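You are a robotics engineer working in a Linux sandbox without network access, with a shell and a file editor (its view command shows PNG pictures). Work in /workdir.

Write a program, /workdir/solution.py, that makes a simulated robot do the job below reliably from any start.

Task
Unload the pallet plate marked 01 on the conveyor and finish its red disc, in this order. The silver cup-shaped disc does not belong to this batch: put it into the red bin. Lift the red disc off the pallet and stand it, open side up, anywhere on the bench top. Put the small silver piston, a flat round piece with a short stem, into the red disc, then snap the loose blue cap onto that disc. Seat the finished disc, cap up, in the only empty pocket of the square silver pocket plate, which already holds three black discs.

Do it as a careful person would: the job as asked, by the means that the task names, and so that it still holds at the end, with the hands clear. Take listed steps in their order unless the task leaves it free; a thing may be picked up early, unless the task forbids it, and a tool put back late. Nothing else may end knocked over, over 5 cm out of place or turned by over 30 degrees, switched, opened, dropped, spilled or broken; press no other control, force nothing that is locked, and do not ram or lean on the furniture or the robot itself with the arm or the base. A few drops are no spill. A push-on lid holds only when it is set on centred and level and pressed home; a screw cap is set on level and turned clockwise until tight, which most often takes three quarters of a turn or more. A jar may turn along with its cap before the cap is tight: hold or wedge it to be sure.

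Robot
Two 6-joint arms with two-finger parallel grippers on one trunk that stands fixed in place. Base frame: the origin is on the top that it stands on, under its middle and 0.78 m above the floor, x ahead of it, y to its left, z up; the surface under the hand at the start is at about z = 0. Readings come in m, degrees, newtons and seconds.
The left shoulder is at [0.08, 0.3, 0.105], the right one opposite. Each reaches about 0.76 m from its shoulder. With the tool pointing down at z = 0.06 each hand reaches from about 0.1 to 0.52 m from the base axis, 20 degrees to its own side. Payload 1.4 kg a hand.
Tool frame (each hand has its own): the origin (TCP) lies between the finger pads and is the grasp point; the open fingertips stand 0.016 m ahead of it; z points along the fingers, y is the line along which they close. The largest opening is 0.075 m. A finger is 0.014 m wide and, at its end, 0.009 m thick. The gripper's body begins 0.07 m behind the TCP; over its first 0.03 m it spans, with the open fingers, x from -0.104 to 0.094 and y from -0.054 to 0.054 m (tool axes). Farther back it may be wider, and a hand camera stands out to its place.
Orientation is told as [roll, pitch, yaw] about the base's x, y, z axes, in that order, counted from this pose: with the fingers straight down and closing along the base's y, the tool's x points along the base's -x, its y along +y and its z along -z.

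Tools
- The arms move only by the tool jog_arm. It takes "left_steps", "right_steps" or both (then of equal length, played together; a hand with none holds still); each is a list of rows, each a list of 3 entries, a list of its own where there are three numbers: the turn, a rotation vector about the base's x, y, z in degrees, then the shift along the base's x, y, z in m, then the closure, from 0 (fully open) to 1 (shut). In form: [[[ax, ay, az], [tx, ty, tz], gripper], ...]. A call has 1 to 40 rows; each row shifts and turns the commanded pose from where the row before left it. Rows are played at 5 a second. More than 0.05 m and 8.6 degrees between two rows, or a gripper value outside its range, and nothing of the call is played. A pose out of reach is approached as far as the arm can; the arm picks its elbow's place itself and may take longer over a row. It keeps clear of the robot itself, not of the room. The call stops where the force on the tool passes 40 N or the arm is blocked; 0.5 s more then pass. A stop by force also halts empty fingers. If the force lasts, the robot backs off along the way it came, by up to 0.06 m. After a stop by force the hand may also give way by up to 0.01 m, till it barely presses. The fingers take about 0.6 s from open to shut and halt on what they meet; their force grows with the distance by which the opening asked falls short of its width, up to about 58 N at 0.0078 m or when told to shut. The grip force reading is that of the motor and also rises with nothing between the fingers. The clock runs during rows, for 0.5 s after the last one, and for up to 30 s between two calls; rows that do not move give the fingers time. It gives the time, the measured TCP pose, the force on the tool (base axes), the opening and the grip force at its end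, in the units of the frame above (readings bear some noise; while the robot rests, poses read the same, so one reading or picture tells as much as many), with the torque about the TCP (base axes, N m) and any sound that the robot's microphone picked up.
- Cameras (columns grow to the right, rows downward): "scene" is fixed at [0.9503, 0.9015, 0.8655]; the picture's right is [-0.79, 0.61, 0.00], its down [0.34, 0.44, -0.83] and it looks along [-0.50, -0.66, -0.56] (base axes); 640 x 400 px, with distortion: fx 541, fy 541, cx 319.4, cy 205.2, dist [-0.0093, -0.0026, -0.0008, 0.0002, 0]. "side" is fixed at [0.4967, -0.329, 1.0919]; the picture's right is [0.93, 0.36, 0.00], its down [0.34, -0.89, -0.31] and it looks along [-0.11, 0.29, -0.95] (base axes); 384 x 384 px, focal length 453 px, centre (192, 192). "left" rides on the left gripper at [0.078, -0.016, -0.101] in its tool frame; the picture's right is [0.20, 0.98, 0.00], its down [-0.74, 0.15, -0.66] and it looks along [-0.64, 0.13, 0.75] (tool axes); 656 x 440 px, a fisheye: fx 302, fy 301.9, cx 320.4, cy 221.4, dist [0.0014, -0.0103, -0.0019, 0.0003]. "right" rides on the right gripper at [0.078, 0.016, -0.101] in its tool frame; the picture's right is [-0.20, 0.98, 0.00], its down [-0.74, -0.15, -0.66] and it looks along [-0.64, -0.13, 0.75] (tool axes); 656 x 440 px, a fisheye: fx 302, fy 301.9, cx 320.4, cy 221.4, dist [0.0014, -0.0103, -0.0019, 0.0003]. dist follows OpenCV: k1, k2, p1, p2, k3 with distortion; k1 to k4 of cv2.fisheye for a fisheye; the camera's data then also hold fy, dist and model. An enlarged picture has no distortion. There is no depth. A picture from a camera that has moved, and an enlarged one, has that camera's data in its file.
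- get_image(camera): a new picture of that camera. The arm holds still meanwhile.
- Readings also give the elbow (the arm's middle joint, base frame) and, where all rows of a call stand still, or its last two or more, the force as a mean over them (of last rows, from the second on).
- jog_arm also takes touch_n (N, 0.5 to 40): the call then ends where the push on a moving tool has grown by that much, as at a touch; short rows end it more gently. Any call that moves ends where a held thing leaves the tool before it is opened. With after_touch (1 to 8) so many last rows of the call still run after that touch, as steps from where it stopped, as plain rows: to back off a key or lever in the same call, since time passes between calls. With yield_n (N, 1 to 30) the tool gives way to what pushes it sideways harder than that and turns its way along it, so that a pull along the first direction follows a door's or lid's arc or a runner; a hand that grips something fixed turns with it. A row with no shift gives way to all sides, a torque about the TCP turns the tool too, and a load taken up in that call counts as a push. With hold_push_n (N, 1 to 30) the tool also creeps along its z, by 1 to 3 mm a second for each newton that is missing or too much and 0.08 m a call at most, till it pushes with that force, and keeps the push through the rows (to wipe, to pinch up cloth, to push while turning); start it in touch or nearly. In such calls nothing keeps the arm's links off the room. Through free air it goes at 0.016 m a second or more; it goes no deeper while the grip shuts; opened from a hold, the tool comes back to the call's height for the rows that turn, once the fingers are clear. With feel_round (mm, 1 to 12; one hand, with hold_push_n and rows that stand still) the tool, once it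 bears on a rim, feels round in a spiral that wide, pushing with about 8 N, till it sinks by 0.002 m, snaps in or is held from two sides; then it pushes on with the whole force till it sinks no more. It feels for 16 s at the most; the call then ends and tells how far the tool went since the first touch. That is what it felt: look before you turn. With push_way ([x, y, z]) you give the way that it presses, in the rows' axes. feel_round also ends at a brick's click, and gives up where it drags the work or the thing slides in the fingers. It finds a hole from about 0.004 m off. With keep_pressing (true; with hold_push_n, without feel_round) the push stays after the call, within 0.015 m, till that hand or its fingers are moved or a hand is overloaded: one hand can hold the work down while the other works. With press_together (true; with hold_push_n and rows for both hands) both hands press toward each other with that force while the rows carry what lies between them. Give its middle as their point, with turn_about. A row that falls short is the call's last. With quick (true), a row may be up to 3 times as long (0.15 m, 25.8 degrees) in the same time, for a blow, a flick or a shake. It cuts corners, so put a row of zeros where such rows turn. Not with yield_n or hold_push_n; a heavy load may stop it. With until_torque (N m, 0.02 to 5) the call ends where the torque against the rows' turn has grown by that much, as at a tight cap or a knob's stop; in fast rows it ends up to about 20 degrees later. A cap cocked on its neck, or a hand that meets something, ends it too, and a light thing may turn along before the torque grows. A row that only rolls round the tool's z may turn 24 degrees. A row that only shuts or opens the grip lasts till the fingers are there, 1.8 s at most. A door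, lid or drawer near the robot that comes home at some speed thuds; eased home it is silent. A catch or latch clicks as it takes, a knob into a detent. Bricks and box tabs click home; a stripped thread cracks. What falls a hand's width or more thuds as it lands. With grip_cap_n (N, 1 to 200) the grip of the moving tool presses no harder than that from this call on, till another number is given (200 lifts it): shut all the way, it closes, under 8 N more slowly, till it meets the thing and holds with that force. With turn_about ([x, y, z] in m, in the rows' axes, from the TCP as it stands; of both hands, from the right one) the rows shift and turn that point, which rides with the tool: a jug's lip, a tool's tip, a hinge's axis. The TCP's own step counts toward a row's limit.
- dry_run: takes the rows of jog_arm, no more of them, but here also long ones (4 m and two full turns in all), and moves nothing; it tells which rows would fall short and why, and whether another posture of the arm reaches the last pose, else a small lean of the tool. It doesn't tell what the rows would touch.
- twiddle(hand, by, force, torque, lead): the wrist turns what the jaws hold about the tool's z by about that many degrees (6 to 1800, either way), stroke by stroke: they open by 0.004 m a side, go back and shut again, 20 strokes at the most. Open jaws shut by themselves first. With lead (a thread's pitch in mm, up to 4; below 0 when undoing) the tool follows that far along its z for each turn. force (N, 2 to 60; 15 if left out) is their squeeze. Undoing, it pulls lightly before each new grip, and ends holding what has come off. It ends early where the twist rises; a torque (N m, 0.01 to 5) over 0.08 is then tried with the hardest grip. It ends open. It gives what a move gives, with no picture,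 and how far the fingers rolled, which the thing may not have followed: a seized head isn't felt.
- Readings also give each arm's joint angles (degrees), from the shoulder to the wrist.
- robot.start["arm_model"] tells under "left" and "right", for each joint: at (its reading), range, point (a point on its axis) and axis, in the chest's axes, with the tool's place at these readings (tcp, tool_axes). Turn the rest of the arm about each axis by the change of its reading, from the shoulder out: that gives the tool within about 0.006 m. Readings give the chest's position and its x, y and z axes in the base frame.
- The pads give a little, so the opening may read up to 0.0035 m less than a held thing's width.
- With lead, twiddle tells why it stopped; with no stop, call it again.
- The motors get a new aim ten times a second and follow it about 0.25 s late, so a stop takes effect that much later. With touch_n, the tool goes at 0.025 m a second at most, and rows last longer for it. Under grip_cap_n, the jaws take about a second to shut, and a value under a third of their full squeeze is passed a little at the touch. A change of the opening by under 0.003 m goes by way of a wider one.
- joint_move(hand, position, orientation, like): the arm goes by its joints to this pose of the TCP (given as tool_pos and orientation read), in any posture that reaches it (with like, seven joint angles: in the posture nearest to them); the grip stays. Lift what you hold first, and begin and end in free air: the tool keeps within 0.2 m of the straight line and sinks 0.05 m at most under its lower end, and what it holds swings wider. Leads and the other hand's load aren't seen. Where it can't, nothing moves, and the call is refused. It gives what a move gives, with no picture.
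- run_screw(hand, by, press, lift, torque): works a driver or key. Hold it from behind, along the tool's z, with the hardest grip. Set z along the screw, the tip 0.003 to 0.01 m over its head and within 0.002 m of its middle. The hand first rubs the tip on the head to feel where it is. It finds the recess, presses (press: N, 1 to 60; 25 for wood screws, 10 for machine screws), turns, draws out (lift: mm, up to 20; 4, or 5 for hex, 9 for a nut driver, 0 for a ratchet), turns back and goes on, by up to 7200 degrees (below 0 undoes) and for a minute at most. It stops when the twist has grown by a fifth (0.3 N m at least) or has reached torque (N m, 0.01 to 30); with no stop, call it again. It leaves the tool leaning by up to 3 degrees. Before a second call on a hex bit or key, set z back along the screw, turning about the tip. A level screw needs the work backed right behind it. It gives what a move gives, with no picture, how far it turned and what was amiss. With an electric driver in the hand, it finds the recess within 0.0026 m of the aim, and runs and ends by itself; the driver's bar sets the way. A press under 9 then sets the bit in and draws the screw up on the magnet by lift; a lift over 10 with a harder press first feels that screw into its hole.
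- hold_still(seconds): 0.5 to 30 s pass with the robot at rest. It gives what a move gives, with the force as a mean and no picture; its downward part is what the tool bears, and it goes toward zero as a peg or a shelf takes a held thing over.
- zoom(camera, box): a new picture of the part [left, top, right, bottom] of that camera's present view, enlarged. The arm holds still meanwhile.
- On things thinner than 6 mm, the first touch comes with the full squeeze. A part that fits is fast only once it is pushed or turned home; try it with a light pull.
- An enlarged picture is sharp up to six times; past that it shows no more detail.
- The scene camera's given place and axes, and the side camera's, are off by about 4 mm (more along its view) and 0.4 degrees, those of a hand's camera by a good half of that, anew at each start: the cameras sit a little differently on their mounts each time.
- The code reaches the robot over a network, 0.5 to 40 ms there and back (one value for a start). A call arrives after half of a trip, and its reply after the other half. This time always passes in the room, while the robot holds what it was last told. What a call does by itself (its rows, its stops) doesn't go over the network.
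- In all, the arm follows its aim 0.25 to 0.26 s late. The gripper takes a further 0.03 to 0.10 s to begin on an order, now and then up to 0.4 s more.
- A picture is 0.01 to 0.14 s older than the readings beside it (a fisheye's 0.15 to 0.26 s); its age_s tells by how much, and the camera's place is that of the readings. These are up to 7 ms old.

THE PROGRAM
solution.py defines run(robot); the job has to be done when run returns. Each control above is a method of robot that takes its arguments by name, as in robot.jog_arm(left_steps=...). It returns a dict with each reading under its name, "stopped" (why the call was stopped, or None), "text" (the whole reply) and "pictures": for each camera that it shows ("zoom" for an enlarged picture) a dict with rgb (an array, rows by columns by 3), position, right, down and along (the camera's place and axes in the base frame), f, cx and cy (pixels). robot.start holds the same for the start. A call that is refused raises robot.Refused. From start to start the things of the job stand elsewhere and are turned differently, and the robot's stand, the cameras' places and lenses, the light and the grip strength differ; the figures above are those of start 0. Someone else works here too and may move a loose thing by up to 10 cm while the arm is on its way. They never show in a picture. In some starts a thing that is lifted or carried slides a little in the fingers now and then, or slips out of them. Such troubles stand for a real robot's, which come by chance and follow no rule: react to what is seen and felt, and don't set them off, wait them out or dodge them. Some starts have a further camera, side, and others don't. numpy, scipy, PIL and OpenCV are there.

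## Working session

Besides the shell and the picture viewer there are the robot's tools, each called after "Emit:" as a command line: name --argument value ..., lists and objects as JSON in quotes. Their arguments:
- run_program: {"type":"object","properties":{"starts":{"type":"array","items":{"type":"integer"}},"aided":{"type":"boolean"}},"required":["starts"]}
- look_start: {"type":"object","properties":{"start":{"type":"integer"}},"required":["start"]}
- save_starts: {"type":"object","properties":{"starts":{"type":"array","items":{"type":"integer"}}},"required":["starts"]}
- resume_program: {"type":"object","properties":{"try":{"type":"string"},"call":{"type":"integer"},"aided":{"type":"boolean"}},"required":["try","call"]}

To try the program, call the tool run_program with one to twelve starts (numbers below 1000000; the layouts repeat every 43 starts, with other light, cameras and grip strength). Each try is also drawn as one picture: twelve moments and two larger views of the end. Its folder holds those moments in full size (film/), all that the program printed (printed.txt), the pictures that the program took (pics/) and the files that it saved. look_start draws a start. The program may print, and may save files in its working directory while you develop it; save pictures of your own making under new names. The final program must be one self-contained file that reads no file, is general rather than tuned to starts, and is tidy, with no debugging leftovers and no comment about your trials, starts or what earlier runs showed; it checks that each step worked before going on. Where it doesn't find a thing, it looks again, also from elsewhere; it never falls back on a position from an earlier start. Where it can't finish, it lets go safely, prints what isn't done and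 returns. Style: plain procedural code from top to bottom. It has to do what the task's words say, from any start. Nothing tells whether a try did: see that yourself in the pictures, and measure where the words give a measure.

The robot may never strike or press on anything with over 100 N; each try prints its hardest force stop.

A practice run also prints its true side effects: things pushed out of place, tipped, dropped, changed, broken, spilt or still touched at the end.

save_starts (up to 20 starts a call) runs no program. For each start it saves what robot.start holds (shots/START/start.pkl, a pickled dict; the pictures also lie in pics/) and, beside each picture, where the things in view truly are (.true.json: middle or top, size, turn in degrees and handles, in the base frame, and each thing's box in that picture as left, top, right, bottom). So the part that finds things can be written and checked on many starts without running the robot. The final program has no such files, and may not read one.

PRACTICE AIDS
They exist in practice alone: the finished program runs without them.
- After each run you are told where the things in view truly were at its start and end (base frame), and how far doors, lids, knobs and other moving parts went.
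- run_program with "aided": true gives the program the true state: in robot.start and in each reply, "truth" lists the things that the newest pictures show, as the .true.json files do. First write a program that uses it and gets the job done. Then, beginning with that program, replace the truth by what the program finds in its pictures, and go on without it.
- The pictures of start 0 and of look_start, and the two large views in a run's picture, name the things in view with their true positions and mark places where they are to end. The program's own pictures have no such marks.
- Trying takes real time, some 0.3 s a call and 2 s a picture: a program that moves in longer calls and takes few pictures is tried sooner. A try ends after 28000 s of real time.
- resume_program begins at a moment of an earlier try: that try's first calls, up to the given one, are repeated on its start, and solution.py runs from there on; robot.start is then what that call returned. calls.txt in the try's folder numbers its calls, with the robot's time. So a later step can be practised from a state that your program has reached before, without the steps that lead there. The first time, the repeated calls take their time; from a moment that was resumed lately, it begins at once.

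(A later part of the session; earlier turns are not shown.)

Emit:
run_program --starts '[28,9]' --aided true

```text
start 28: the program ran to its end; ended at 34 s after 18 calls; force stops 0; side effects: none; picture: runs/016_start28/film.png
truly, at the start (base frame, m): disc middle [0.564, -0.015, 0.161], turned 0.0 degrees; rejects bin middle [0.405, -0.27, 0.025], turned 131.0 degrees; disc middle [0.564, 0.111, 0.161], turned 0.0 degrees; work bench top [0.225, 0.4, 0.0], turned 0.0 degrees; piston middle [0.318, 0.094, 0.008], turned 139.0 degrees; silver plate second pocket top [0.347, 0.021, 0.008], turned 0.0 degrees; conveyor stop button middle [0.432, 0.399, 0.06], slid to -0.0 (shut 0.0, open 0.004); emergency stop middle [0.49, 0.399, 0.081], slid to 0.0 (shut 0.0, open 0.008); conveyor start button middle [0.432, 0.438, 0.06], slid to -0.0 (shut 0.0, open 0.004); belt speed dial middle [0.441, 0.485, 0.064], turned to 0.0 degrees (shut -45.0, open 45.0); parts scale middle [0.588, -0.35, 0.009], turned 0.0 degrees; cap middle [0.25, -0.172, 0.004], turned 0.0 degrees; destination switch middle [0.443, 0.553, 0.064], turned to -45.0 degrees (shut -45.0, open 45.0); disc middle [0.413, -0.045, 0.019], turned 0.0 degrees; disc middle [0.347, -0.045, 0.019], turned 0.0 degrees; main switch middle [0.496, 0.553, 0.064], turned to 90.0 degrees (shut 0.0, open 90.0)
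truly, at the end (base frame, m): disc middle [0.564, -0.015, 0.161], turned 0.0 degrees; rejects bin middle [0.405, -0.27, 0.025], turned 131.0 degrees; disc middle [0.564, 0.111, 0.161], turned 0.0 degrees; work bench top [0.225, 0.4, 0.0], turned 0.0 degrees; piston middle [0.318, 0.094, 0.008], turned 139.0 degrees; silver plate second pocket top [0.347, 0.021, 0.008], turned 0.0 degrees; disc tray middle [0.265, 0.55, 0.008], turned 0.0 degrees; pallet plate middle [0.595, 0.048, 0.13], turned 0.0 degrees; conveyor start button middle [0.432, 0.438, 0.06], slid to -0.0 (shut 0.0, open 0.004); conveyor stop button middle [0.432, 0.399, 0.06], slid to -0.0 (shut 0.0, open 0.004); belt speed dial middle [0.441, 0.485, 0.064], turned to 0.0 degrees (shut -45.0, open 45.0); disc middle [0.413, -0.045, 0.019], turned 0.0 degrees; cap middle [0.413, 0.021, 0.031], turned 0.0 degrees; destination switch middle [0.443, 0.553, 0.064], turned to -45.0 degrees (shut -45.0, open 45.0); disc middle [0.347, -0.045, 0.019], turned 0.0 degrees; disc middle [0.413, 0.021, 0.019], turned 0.0 degrees
truly, parts that move: conveyor stop button slides from 0 (shut) to 4 (open) mm: -0 at the start, -0 to -0 on the way, -0 at the end; emergency stop slides from 0 (shut) to 8 (open) mm: 0 at the start, 0 to 0 on the way, 0 at the end; conveyor start button slides from 0 (shut) to 4 (open) mm: -0 at the start, -0 to -0 on the way, -0 at the end; belt speed dial turns from -45 (shut) to 45 (open) degrees: 0 at the start, 0 to 0 on the way, 0 at the end; destination switch turns from -45 (shut) to 45 (open) degrees: -45 at the start, -45 to -45 on the way, -45 at the end; main switch turns from 0 (shut) to 90 (open) degrees: 90 at the start, 90 to 90 on the way, 90 at the end; parts scale tare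 button slides from 0 (shut) to 2 (open) mm: -0 at the start, -0 to -0 on the way, -0 at the end; pallet gate slides from 0 (shut) to 24 (open) mm: 0 at the start, 0 to 0 on the way, 0 at the end
Not done: Put the silver disc into the red bin.

start 9: the program ran to its end; ended at 173 s after 92 calls; force stops 0; side effects: none; picture: runs/016_start9/film.png
truly, at the start (base frame, m): disc middle [0.564, 0.035, 0.161], turned 0.0 degrees; rejects bin middle [0.216, -0.159, 0.025], turned -134.0 degrees; disc middle [0.564, 0.161, 0.161], turned 0.0 degrees; work bench top [0.225, 0.45, 0.0], turned 0.0 degrees; piston middle [0.256, 0.392, 0.008], turned -75.0 degrees; silver plate second pocket top [0.286, 0.173, 0.008], turned 0.0 degrees; cap middle [0.352, 0.173, 0.031], turned 0.0 degrees; conveyor stop button middle [0.432, 0.449, 0.06], slid to -0.0 (shut 0.0, open 0.004); disc middle [0.352, 0.173, 0.019], turned 0.0 degrees; emergency stop middle [0.49, 0.449, 0.081], slid to 0.0 (shut 0.0, open 0.008); conveyor start button middle [0.432, 0.488, 0.06], slid to -0.0 (shut 0.0, open 0.004); pocket plate middle [0.319, 0.14, 0.008], turned 0.0 degrees; parts scale middle [0.588, -0.3, 0.009], turned 0.0 degrees; disc middle [0.352, 0.107, 0.019], turned 0.0 degrees; disc middle [0.286, 0.107, 0.019], turned 0.0 degrees; belt speed dial middle [0.441, 0.535, 0.064], turned to 0.0 degrees (shut -45.0, open 45.0)
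truly, at the end (base frame, m): disc middle [0.225, -0.141, 0.016], turned -105.0 degrees; rejects bin middle [0.216, -0.159, 0.025], turned -134.0 degrees; disc middle [0.392, -0.062, 0.013], turned -30.0 degrees; work bench top [0.225, 0.45, 0.0], turned 0.0 degrees; piston middle [0.313, 0.334, 0.008], turned -73.0 degrees; silver plate second pocket top [0.286, 0.173, 0.008], turned 0.0 degrees; conveyor stop button middle [0.432, 0.449, 0.06], slid to -0.0 (shut 0.0, open 0.004); conveyor start button middle [0.432, 0.488, 0.06], slid to -0.0 (shut 0.0, open 0.004); disc tray middle [0.265, 0.6, 0.008], turned 0.0 degrees; belt speed dial middle [0.441, 0.535, 0.064], turned to 0.0 degrees (shut -45.0, open 45.0); cap middle [0.352, 0.173, 0.031], turned 0.0 degrees; disc middle [0.352, 0.173, 0.019], turned 0.0 degrees; emergency stop middle [0.49, 0.449, 0.081], slid to 0.0 (shut 0.0, open 0.008); pocket plate middle [0.319, 0.14, 0.008], turned 0.0 degrees; destination switch middle [0.443, 0.603, 0.064], turned to -45.0 degrees (shut -45.0, open 45.0); disc middle [0.286, 0.107, 0.019], turned 0.0 degrees
truly, parts that move: conveyor stop button slides from 0 (shut) to 4 (open) mm: -0 at the start, -0 to -0 on the way, -0 at the end; emergency stop slides from 0 (shut) to 8 (open) mm: 0 at the start, 0 to 0 on the way, 0 at the end; conveyor start button slides from 0 (shut) to 4 (open) mm: -0 at the start, -0 to -0 on the way, -0 at the end; belt speed dial turns from -45 (shut) to 45 (open) degrees: 0 at the start, 0 to 0 on the way, 0 at the end; parts scale tare button slides from 0 (shut) to 2 (open) mm: -0 at the start, -0 to -0 on the way, -0 at the end; destination switch turns from -45 (shut) to 45 (open) degrees: -45 at the start, -45 to -45 on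 the way, -45 at the end; main switch turns from 0 (shut) to 90 (open) degrees: 90 at the start, 90 to 90 on the way, 90 at the end; pallet gate slides from 0 (shut) to 24 (open) mm: 0 at the start, 0 to 0 on the way, 0 at the end
Not done: Put the piston into the red disc.
```

```bash
cd /workdir; ls; ls runs | tail -5; cat runs/016_start28/out.txt; echo ------; cat runs/016_start9/out.txt
```

```text
build.sh
dev
pics
runs
shots
solution.py
src
start0
tmp
015_start36
015_start38
015_start9
016_start28
016_start9
6 ===== discard_silver_disc
7       # every row is in reach
7 plan left 40 [0] 0.261 
10 sight left red disc on the pallet [588.2, 123.9, 149.0] [(0.85, [565.0, 116.0, 144.0])]
11    fit l red disc on the pallet 0.966 [565.0, 116.4, 143.8] ax [1.5, 0.3] d [-0.1, 0.6, 0.0] err [1, 5, -5] 0
11      -> [572.2, 118.3, 149.2] offset [0.0, -0.1, 0.0, -0.1, -0.9, 0.6, -0.3]
12       # every row is in reach
12 plan left 40 [0] 0.259 
13    fit l silver disc on the pallet 0.94 [572.7, -5.5, 151.4] ax [0.3, 0.2] d [-1.5, 2.2, 2.2] err [9, 10, 2] 0
13      -> [574.3, -4.7, 149.7] offset [0.0, 0.1, 0.0, -0.0, -1.2, 0.8, -0.5]
14       # every row is in reach
14 plan right 50 [0] 0.329 
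17 sight right red disc on the pallet [572.2, 118.3, 149.2] [(0.4, [557.0, 123.0, 177.0])]
18    fit r red disc on the pallet 0.705 [563.7, 131.3, 173.3] ax [0.9, -0.2] d [6.9, 8.6, -4.1] err [0, 20, 24] 0
18 real 71.132 cpu 12.103
------
6 ===== discard_silver_disc
7       # every row is in reach
7 plan left 30 [0] 0.192 
10 sight left red disc on the pallet [557.6, 187.0, 149.0] [(0.77, [563.0, 159.0, 141.0])]
11    fit l red disc on the pallet 0.966 [562.5, 159.9, 140.7] ax [1.9, -1.3] d [-0.4, 1.0, 0.1] err [-2, -1, -8] 0
11      -> [571.2, 153.6, 149.4] offset [0.0, -0.1, 0.0, -0.1, -1.6, -0.6, 0.3]
12       # every row is in reach
12 plan left 35 [0] 0.226 
13    fit l silver disc on the pallet 0.754 [561.6, 29.5, 149.8] ax [2.2, -1.5] d [-1.7, 1.7, 0.4] err [-2, -5, 1] 0
13      -> [571.1, 25.8, 150.5] offset [0.0, 0.5, 0.0, 0.3, -3.5, -0.8, 0.4]
14       # every row is in reach
14 plan left 45 [0] 0.296 
16    fit l silver disc on the pallet 0.776 [576.8, 25.7, 151.0] ax [-1.8, 1.3] d [5.7, -0.0, 0.4] err [13, -9, 2] 0
16      -> [572.2, 28.4, 149.0] offset [0.0, 0.4, 0.0, 0.2, -2.3, -0.8, 0.4]
20 gripped silver disc on the pallet 0.039 [14.4, -0.0, 23.9]
23       # every row is in reach
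23 plan left 25 [30] 0.304 
25 sight left bin [211.7, -153.2, 0.0] [(0.93, [218.0, -164.0, -0.0])]
26       # every row is in reach
26 plan left 25 [-60] 0.382 
29       # stopped in row 9 (left hand): the force on the tool changed by as much as was asked; the commanded pose now lies on the row's line, as far along as the tool got
31 ===== stand_red_disc
32       # every row is in reach
32 plan left 35 [0] 0.226 
34 sight left red disc on the pallet [571.2, 153.6, 149.4] [(0.97, [574.0, 152.0, 148.0])]
35    fit l red disc on the pallet 0.977 [574.7, 153.0, 146.7] ax [0.5, 0.1] d [0.8, 0.7, -0.9] err [11, -8, -2] 0
35      -> [576.4, 153.0, 148.4] offset [0.0, 0.4, 0.0, 0.0, -2.5, -0.8, 0.4]
36       # every row is in reach
36 plan left 35 [0] 0.227 
38    fit l red disc on the pallet 1.0 [576.0, 154.8, 147.8] ax [0.3, 0.6] d [-0.5, 1.8, -0.6] err [12, -6, -1] 0
38      -> [576.5, 156.6, 148.8] offset [0.0, 0.3, 0.0, 0.0, -2.5, -0.3, 0.6]
43 gripped red disc on the pallet 0.038 [10.8, -0.0, 27.2]
45 spot [404.0, -64.0, 0.0]
47 spot [400.0, -68.0, 0.0]
49    fit l held red disc 1.0 [383.7, -53.5, 77.3] ax [-0.7, -0.2] d [-1.9, 0.0, 1.4] err [8, -5, 5] 2
52       # stopped in row 11 (left hand): the force on the tool changed by as much as was asked; the commanded pose now lies on the row's line, as far along as the tool got
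52 set down True [401.1, -67.4, 4.7]
55    fit l red disc 0.992 [399.8, -68.8, 4.5] ax [0.4, 1.0] d [-0.2, -0.8, 4.5] err [8, -7, 4] 0
55      -> [400.6, -66.9, 0.6] offset [0.0, 0.7, 0.0, 0.1, -2.6, 0.2, 0.7]
56 ===== insert_piston
57       # right hand would fall short: row 12, 13, 14, 15, 16 (row 12: the arm would meet the other arm; short by 0.016 m and 2.0 degrees; no clear posture reaches the last pose from here)
58       # right hand would fall short: row 12, 13 (row 12: the arm would meet the other arm; short by 0.023 m and 3.0 degrees; no clear posture reaches the last pose from here; it does with the tool turned by [4.0, 28.0, 9.0] degrees about the base axes)
58 plan right 25 [15, 0] 0.457 
61 sight right piston [372.1, 85.5, 0.0] []
62       # left hand would fall short: row 13, 14, 15, 16 (row 13: the arm would meet the other arm; short by 0.024 m and 2.0 degrees; no clear posture reaches the last pose from here)
63       # left hand would fall short: row 13, 14, 15, 16, 17, 18, 19 (row 13: the arm would meet the other arm; short by 0.025 m and 3.0 degrees; no clear posture reaches the last pose from here; it does with the tool turned by [17.0, -11.0, 22.0] degrees about the base
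63 plan left 50 [15, 15] 2.615 
66 sight left piston [549.2, 32.9, 0.0] [(0.53, [559.0, 72.0, -0.0])]
67    fit l piston 0.318 [556.6, 63.9, 2.0] ax [3.0, 0.9] d [-2.1, -8.6, 2.0] err [301, -328, 2] 0
68       # every row is in reach
69       # every row is in reach
69 plan left 20 [0, 0] 0.455 
71 sight left piston [270.4, 385.0, 0.0] [(0.75, [267.0, 393.0, -0.0])]
72    fit l piston 0.693 [268.1, 392.5, -0.9] ax [1.7, -0.1] d [1.3, -0.0, -0.9] err [12, 0, -1] 0
82       # every row is in reach
83       # every row is in reach
83 plan left 20 [0, 0] 0.198 
86 sight left piston [270.1, 392.4, 0.0] [(0.73, [267.0, 394.0, -0.0])]
87    fit l piston 0.75 [267.6, 392.4, 0.1] ax [2.2, 0.6] d [0.5, -1.4, 0.1] err [12, 0, 0] 0
87      -> [268.3, 392.5, 0.0] offset [0.0, 0.7, 0.0, 0.2, -2.7, 0.2, 0.7]
88       # every row is in reach
89       # every row is in reach
89 plan left 20 [0, 0] 0.197 
92    fit l piston 0.0 [268.3, 392.5, 0.0] ax [0.0, 0.0] d [0.0, 0.0, 0.0] err [-45, 58, 0] 0
92 real 345.946 cpu 48.252
```

```bash
cd /workdir; cat src/p0_head.py src/p1_move.py
```

```text
"""Unload pallet 01, finish its red disc and seat it in the pocket plate.

The arms' readings are off by some degrees, so every thing is measured with the
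camera of the hand that is about to handle it, and every sighting of an upright
thing also refines that arm's joint offsets. Lengths are in m unless a name or a
table says mm.
"""
from types import SimpleNamespace

import cv2
import numpy as np
from scipy import ndimage
from scipy.optimize import least_squares, minimize
from scipy.spatial.transform import Rotation

MM = 1e-3
UP = np.array([0.0, 0.0, 1.0])
FLAT = np.array([1.0, 1.0, 0.0])
STILL = np.zeros(3)
HANDS = ("left", "right")
OUTWARD = {"left": 1, "right": -1}
FULL_OPENING = 0.075
TURNING_JOINTS = [0, 1, 3, 4, 5, 6]
OFFSET_SPREAD = np.array([0.6, 1.2, 1.2, 2.0, 2.0, 1.5])

LENS_ANGLE = 1.07
# Cuts through a finger, generous enough to mask it in pictures: z, front x, back x, thickness (mm).
FINGER_COVER = [(18, -8, 9, 5), (-12, -32, 9, 11), (-60, -80, 10, 30), (-70, -106, 10, 36)]

CELL = 0.004
CELLS = np.stack(np.meshgrid(np.arange(-0.1, 0.8, CELL), np.arange(-0.9, 0.9, CELL), [0.0], indexing="ij"), -1)[:, :, 0]

PALLET_SEAT = 0.149
PLATE_TOP, POCKET_FLOOR, POCKET_PITCH = 0.015, 0.008, 0.066
BIN_PROFILE, BIN_HALF_WIDTH = [(-0.075, 0), (-0.075, 0.05), (0, 0.05), (0.075, 0.025), (0.075, 0)], 0.05
SEAT_PITCH = 0.126
PISTON_DEPTH, CAP_DEPTH = 0.005, 0.021

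GRIP_POINT = np.array([0.0, 0.0, 0.011])
# Cuts through a finger: z, front x, thickness (mm).
FINGER_CUTS = [(16, -6, 9), (4, -17, 10), (-12, -31, 11), (-24, -41, 15), (-36, -52, 20), (-48, -70, 25), (-58, -106, 30)]
# The rest of the hand, camera and wrist: x, z, half width (mm).
BODY_CUTS = [(-106, -68, 52), (-106, -92, 52), (-50, -68, 52), (10, -68, 52), (10, -92, 52), (-100, -110, 30),
             (-73, -150, 30), (-130, -170, 30), (45, -100, 25), (77, -110, 34), (92, -94, 34), (104, -110, 34)]
# The pallet and the conveyor, from the middle of the pallet's near seats: (ahead, left, up) from and to.
CONVEYOR_BOXES = [((-0.028, -0.09, 0.135), (0.09, 0.09, 0.154)), ((-0.012, -0.14, 0.085), (0.09, 1.0, 0.145))]
LOW_CLUTTER, TALL_CLUTTER = 0.055, 0.09
HOVER = 0.105

# How each part is taken: its width, the opening to come in with, the fingertips' height over its foot,
# the height of what they feel for first (if anything), and the grip force.
DISC_GRIP = SimpleNamespace(width=0.04, opening=0.062, tips=0.011, feel=None, force=25)
PISTON_GRIP = SimpleNamespace(width=0.0074, opening=0.02, tips=0.0075, feel=0.006, force=25)
CAP_GRIP = SimpleNamespace(width=0.04, opening=0.056, tips=0.002, feel=0.0, force=15)

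# Round a thing's own place, so much of what the pictures show as not bare is no obstacle.
CLEARED = {"piston": 0.021, "cap": 0.028, "bin": 0.06, "pocket": 0.06, "red disc": 0.045, "finished disc": 0.045, "silver disc": 0.045}
FIRST_SURVEY = [(-55, -30), (-10, 25)]
SECOND_SURVEY = [(25, 60), (-35, -5), (-75, -65)]


# ---------------------------------------------------------------- geometry

def unit(v):
    return v / np.maximum(np.linalg.norm(v, axis=-1, keepdims=True), 1e-12)


def rotation(vector):
    return cv2.Rodrigues(np.asarray(vector, float))[0]


def turn_between(start, end):
    """The rotation vector that takes the axes start to the axes end."""
    return Rotation.from_matrix(end @ start.T).as_rotvec()


def tool_axes(yaw, tilt, roll=0.0):
    """Axes of a hand that faces yaw, its fingers tilted forward from straight down."""
    turn = Rotation.from_euler("xyz", [roll, -tilt, yaw], degrees=True)
    return turn.as_matrix() @ np.diag([-1.0, 1.0, -1.0])


def heading(yaw):
    return np.array([np.cos(np.radians(yaw)), np.sin(np.radians(yaw)), 0.0])


def bearing(vector):
    return np.degrees(np.arctan2(vector[1], vector[0]))


def apart(a, b):
    """Level distance between two places."""
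    return np.linalg.norm((np.asarray(a) - b) * FLAT, axis=-1)


def lean(axis):
    """Degrees between an axis and the vertical."""
    return np.degrees(np.arccos(np.clip(axis[2], -1, 1)))


def across(axis):
    """Two directions square to an axis and to each other."""
    first = unit(np.cross(axis, np.eye(3)[np.abs(axis).argmin()]))
    return first, np.cross(axis, first)


# -------------------------------------------------------------- kinematics

def arm_base(job, hand):
    return np.array(job.arms[hand]["point"][0]) * FLAT


def forward(job, hand, joints):
    """The TCP's place and axes at these joint angles, and each joint's point and axis."""
    arm = job.arms[hand]
    turn, shift, points, axes = np.eye(3), job.chest.copy(), [], []
    for i in TURNING_JOINTS:
        axis, point = unit(np.array(arm["axis"][i])), np.array(arm["point"][i])
        points.append(turn @ point + shift)
        axes.append(turn @ axis)
        step = rotation(axis * np.radians(joints[i] - arm["at"][i]))
        shift = shift + turn @ (point - step @ point)
        turn = turn @ step
    return turn @ arm["tcp"] + shift, turn @ np.array(arm["tool_axes"]).T, np.array(points), np.array(axes)


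def inverse(job, hand, pos, axes):
    """The joint readings that truly give this pose, and the degrees they keep from their limits."""
    joints = np.array([-bearing(pos - arm_base(job, hand)), 25, 0, 75, 60, 90, 0.0])
    for _ in range(40):
        at, facing, points, hinges = forward(job, hand, joints + job.offset[hand])
        miss = np.r_[pos - at, 0.2 * turn_between(facing, axes)]
        if np.linalg.norm(miss) < 5e-5:
            low, high = np.array(job.arms[hand]["range"]).T
            return joints, np.minimum(joints - low, high - joints)[TURNING_JOINTS].min()
        slopes = np.c_[np.cross(hinges, at - points), 0.2 * hinges].T
        change = np.linalg.solve(slopes.T @ slopes + 1e-5 * np.eye(6), slopes.T @ miss)
        joints[TURNING_JOINTS] += np.degrees(change) * min(1, 0.4 / np.abs(change).max())
    return joints, -99.0


def corrected(job, hand, joints, pos, axes):
    """Where a frame that rides on the hand truly is, given where it is read."""
    read_pos, read_axes = forward(job, hand, joints)[:2]
    true_pos, true_axes = forward(job, hand, joints + job.offset[hand])[:2]
    turn = true_axes @ read_axes.T
    return true_pos + turn @ (pos - read_pos), turn @ axes


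def read_pose(readings, hand):
    roll, pitch, yaw = readings[hand + "_orientation"]
    return np.array(readings[hand + "_tool_pos"]), tool_axes(yaw, -pitch, roll)


def joint_angles(job, hand):
    return np.array(job.readings[hand + "_joint angles"])


def pose(job, hand):
    return corrected(job, hand, joint_angles(job, hand), *read_pose(job.readings, hand))


def opening(job, hand):
    return job.readings[hand + "_gripper_width"]


# ------------------------------------------------------------------ motion

def play(job, rows, **options):
    """Play the (turn, shift) rows of each hand, with the closure that it was last given."""
    count = max(len(some) for some in rows.values())
    steps = {hand + "_steps": [[np.degrees(turn).tolist(), np.asarray(shift).tolist(), job.closure[hand]]
                               for turn, shift in some + [(STILL, STILL)] * (count - len(some))]
             for hand, some in rows.items()}
    for first in range(0, count, 40):
        reply = job.robot.jog_arm(**{key: some[first:first + 40] for key, some in steps.items()}, **options)
        job.readings.update(reply)
        if reply["stopped"]:
            break
    return reply


def shift(job, hand, by, turn=STILL, step=0.02, **options):
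    """Move in a straight line from where the hand stands."""
    count = int(max(1, np.ceil(np.linalg.norm(by) / step), np.ceil(np.degrees(np.linalg.norm(turn)) / 4)))
    return play(job, {hand: [(turn / count, by / count)] * count + [(STILL, STILL)]}, **options)


def as_read(job, hand, pos, axes):
    """What the readings will be when the hand truly is at this pose."""
    return forward(job, hand, inverse(job, hand, pos, axes)[0])[:2]


def swing_rows(job, hand, pos, axes, step, start=None):
    """Rows that take a hand to a pose, in an arc round its arm's base."""
    base = arm_base(job, hand)
    start_pos, start_axes = as_read(job, hand, *start) if start else read_pose(job.readings, hand)
    end_pos, end_axes = as_read(job, hand, pos, axes)
    swing = UP * np.radians(bearing(end_pos - base) - bearing(start_pos - base))
    stretch = rotation(-swing) @ (end_pos - base) - (start_pos - base)
    twist = turn_between(start_axes, rotation(-swing) @ end_axes)
    length = np.hypot(np.linalg.norm(stretch), abs(swing[2]) * max(apart(start_pos, base), apart(end_pos, base)))
    count = int(max(length / step, np.degrees(abs(swing[2]) + np.linalg.norm(twist)) / 7)) + 1
    path = [(rotation(swing * t) @ (start_pos - base + stretch * t), rotation(swing * t) @ rotation(twist * t))
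            for t in np.linspace(0, 1, count + 1)]
    return [(turn_between(a[1], b[1]), b[0] - a[0]) for a, b in zip(path, path[1:])]


def move(job, hand, pos, axes, step=0.03, **options):
    return play(job, {hand: swing_rows(job, hand, pos, axes, step) + [(STILL, STILL)]}, **options)


def settle(job, hand, pos, axes, tolerance=0.001):
    """Move to a pose and work off what the soft joints leave over."""
    move(job, hand, pos, axes, step=0.01)
    for _ in range(5):
        at, facing = pose(job, hand)
        if np.linalg.norm((pos - at) * [1, 1, 0.5]) < tolerance:
            break
        shift(job, hand, 0.65 * (pos - at), 0.5 * turn_between(facing, axes))


def lower(job, hand, by, force=4, step=0.001):
    """Go straight down until the hand touches something; tells whether it did."""
    pos, axes = pose(job, hand)
    return bool(move(job, hand, pos - by * UP, axes, step=step, touch_n=force)["stopped"])


def raise_by(job, hand, by, step=0.006):
    pos, axes = pose(job, hand)
    move(job, hand, pos + by * UP, axes, step=step)


def set_opening(job, hand, width):
    """Give the fingers a new aim; they go there with the hand's next rows."""
    job.closure[hand] = float(np.clip(1 - width / FULL_OPENING, 0, 1))


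def station(job, hand, yaw, reach=0.22, height=0.2, tilt=14):
    """A raised pose near the arm's base, facing outward."""
    return arm_base(job, hand) + reach * heading(yaw) + height * UP, tool_axes(yaw, tilt)


def squeeze(job, hand, width, **options):
    """Open or shut the fingers where they are."""
    set_opening(job, hand, width)
    play(job, {hand: [(STILL, STILL)] * 5}, **options)


def drawn_in(job, hand, pos, axes):
    """A pose near this one from which the arm can swing round clear of everything."""
    base = arm_base(job, hand)
    return base + (pos - base) * FLAT * min(1, 0.28 / apart(pos, base)) + np.clip(pos[2], 0.12, 0.24) * UP, axes


def route_rows(job, hand, pos, axes):
    """Rows from where a hand hovers to a raised pose; a long way leads past the arm's base."""
    here = pose(job, hand)
    route = [(pos, axes)]
    if apart(here[0], pos) > 0.16:
        route = [drawn_in(job, hand, *here), drawn_in(job, hand, pos, axes)] + route
    return sum((swing_rows(job, hand, *end, 0.03, start) for start, end in zip([None] + route, route)), []) + [(STILL, STILL)]


def parking(job, hand):
    return station(job, hand, 40 * OUTWARD[hand])


def park(job, hand):
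    if np.linalg.norm(pose(job, hand)[0] - parking(job, hand)[0]) > 0.04:
        play(job, {hand: route_rows(job, hand, *parking(job, hand))})


def travel(job, hand, pos, axes):
    """Take a hand to a raised pose, with the other one out of its way."""
    park(job, "left" if hand == "right" else "right")
    play(job, {hand: route_rows(job, hand, pos, axes)})
    if np.linalg.norm(pose(job, hand)[0] - pos) > 0.006:
        move(job, hand, pos, axes)
```

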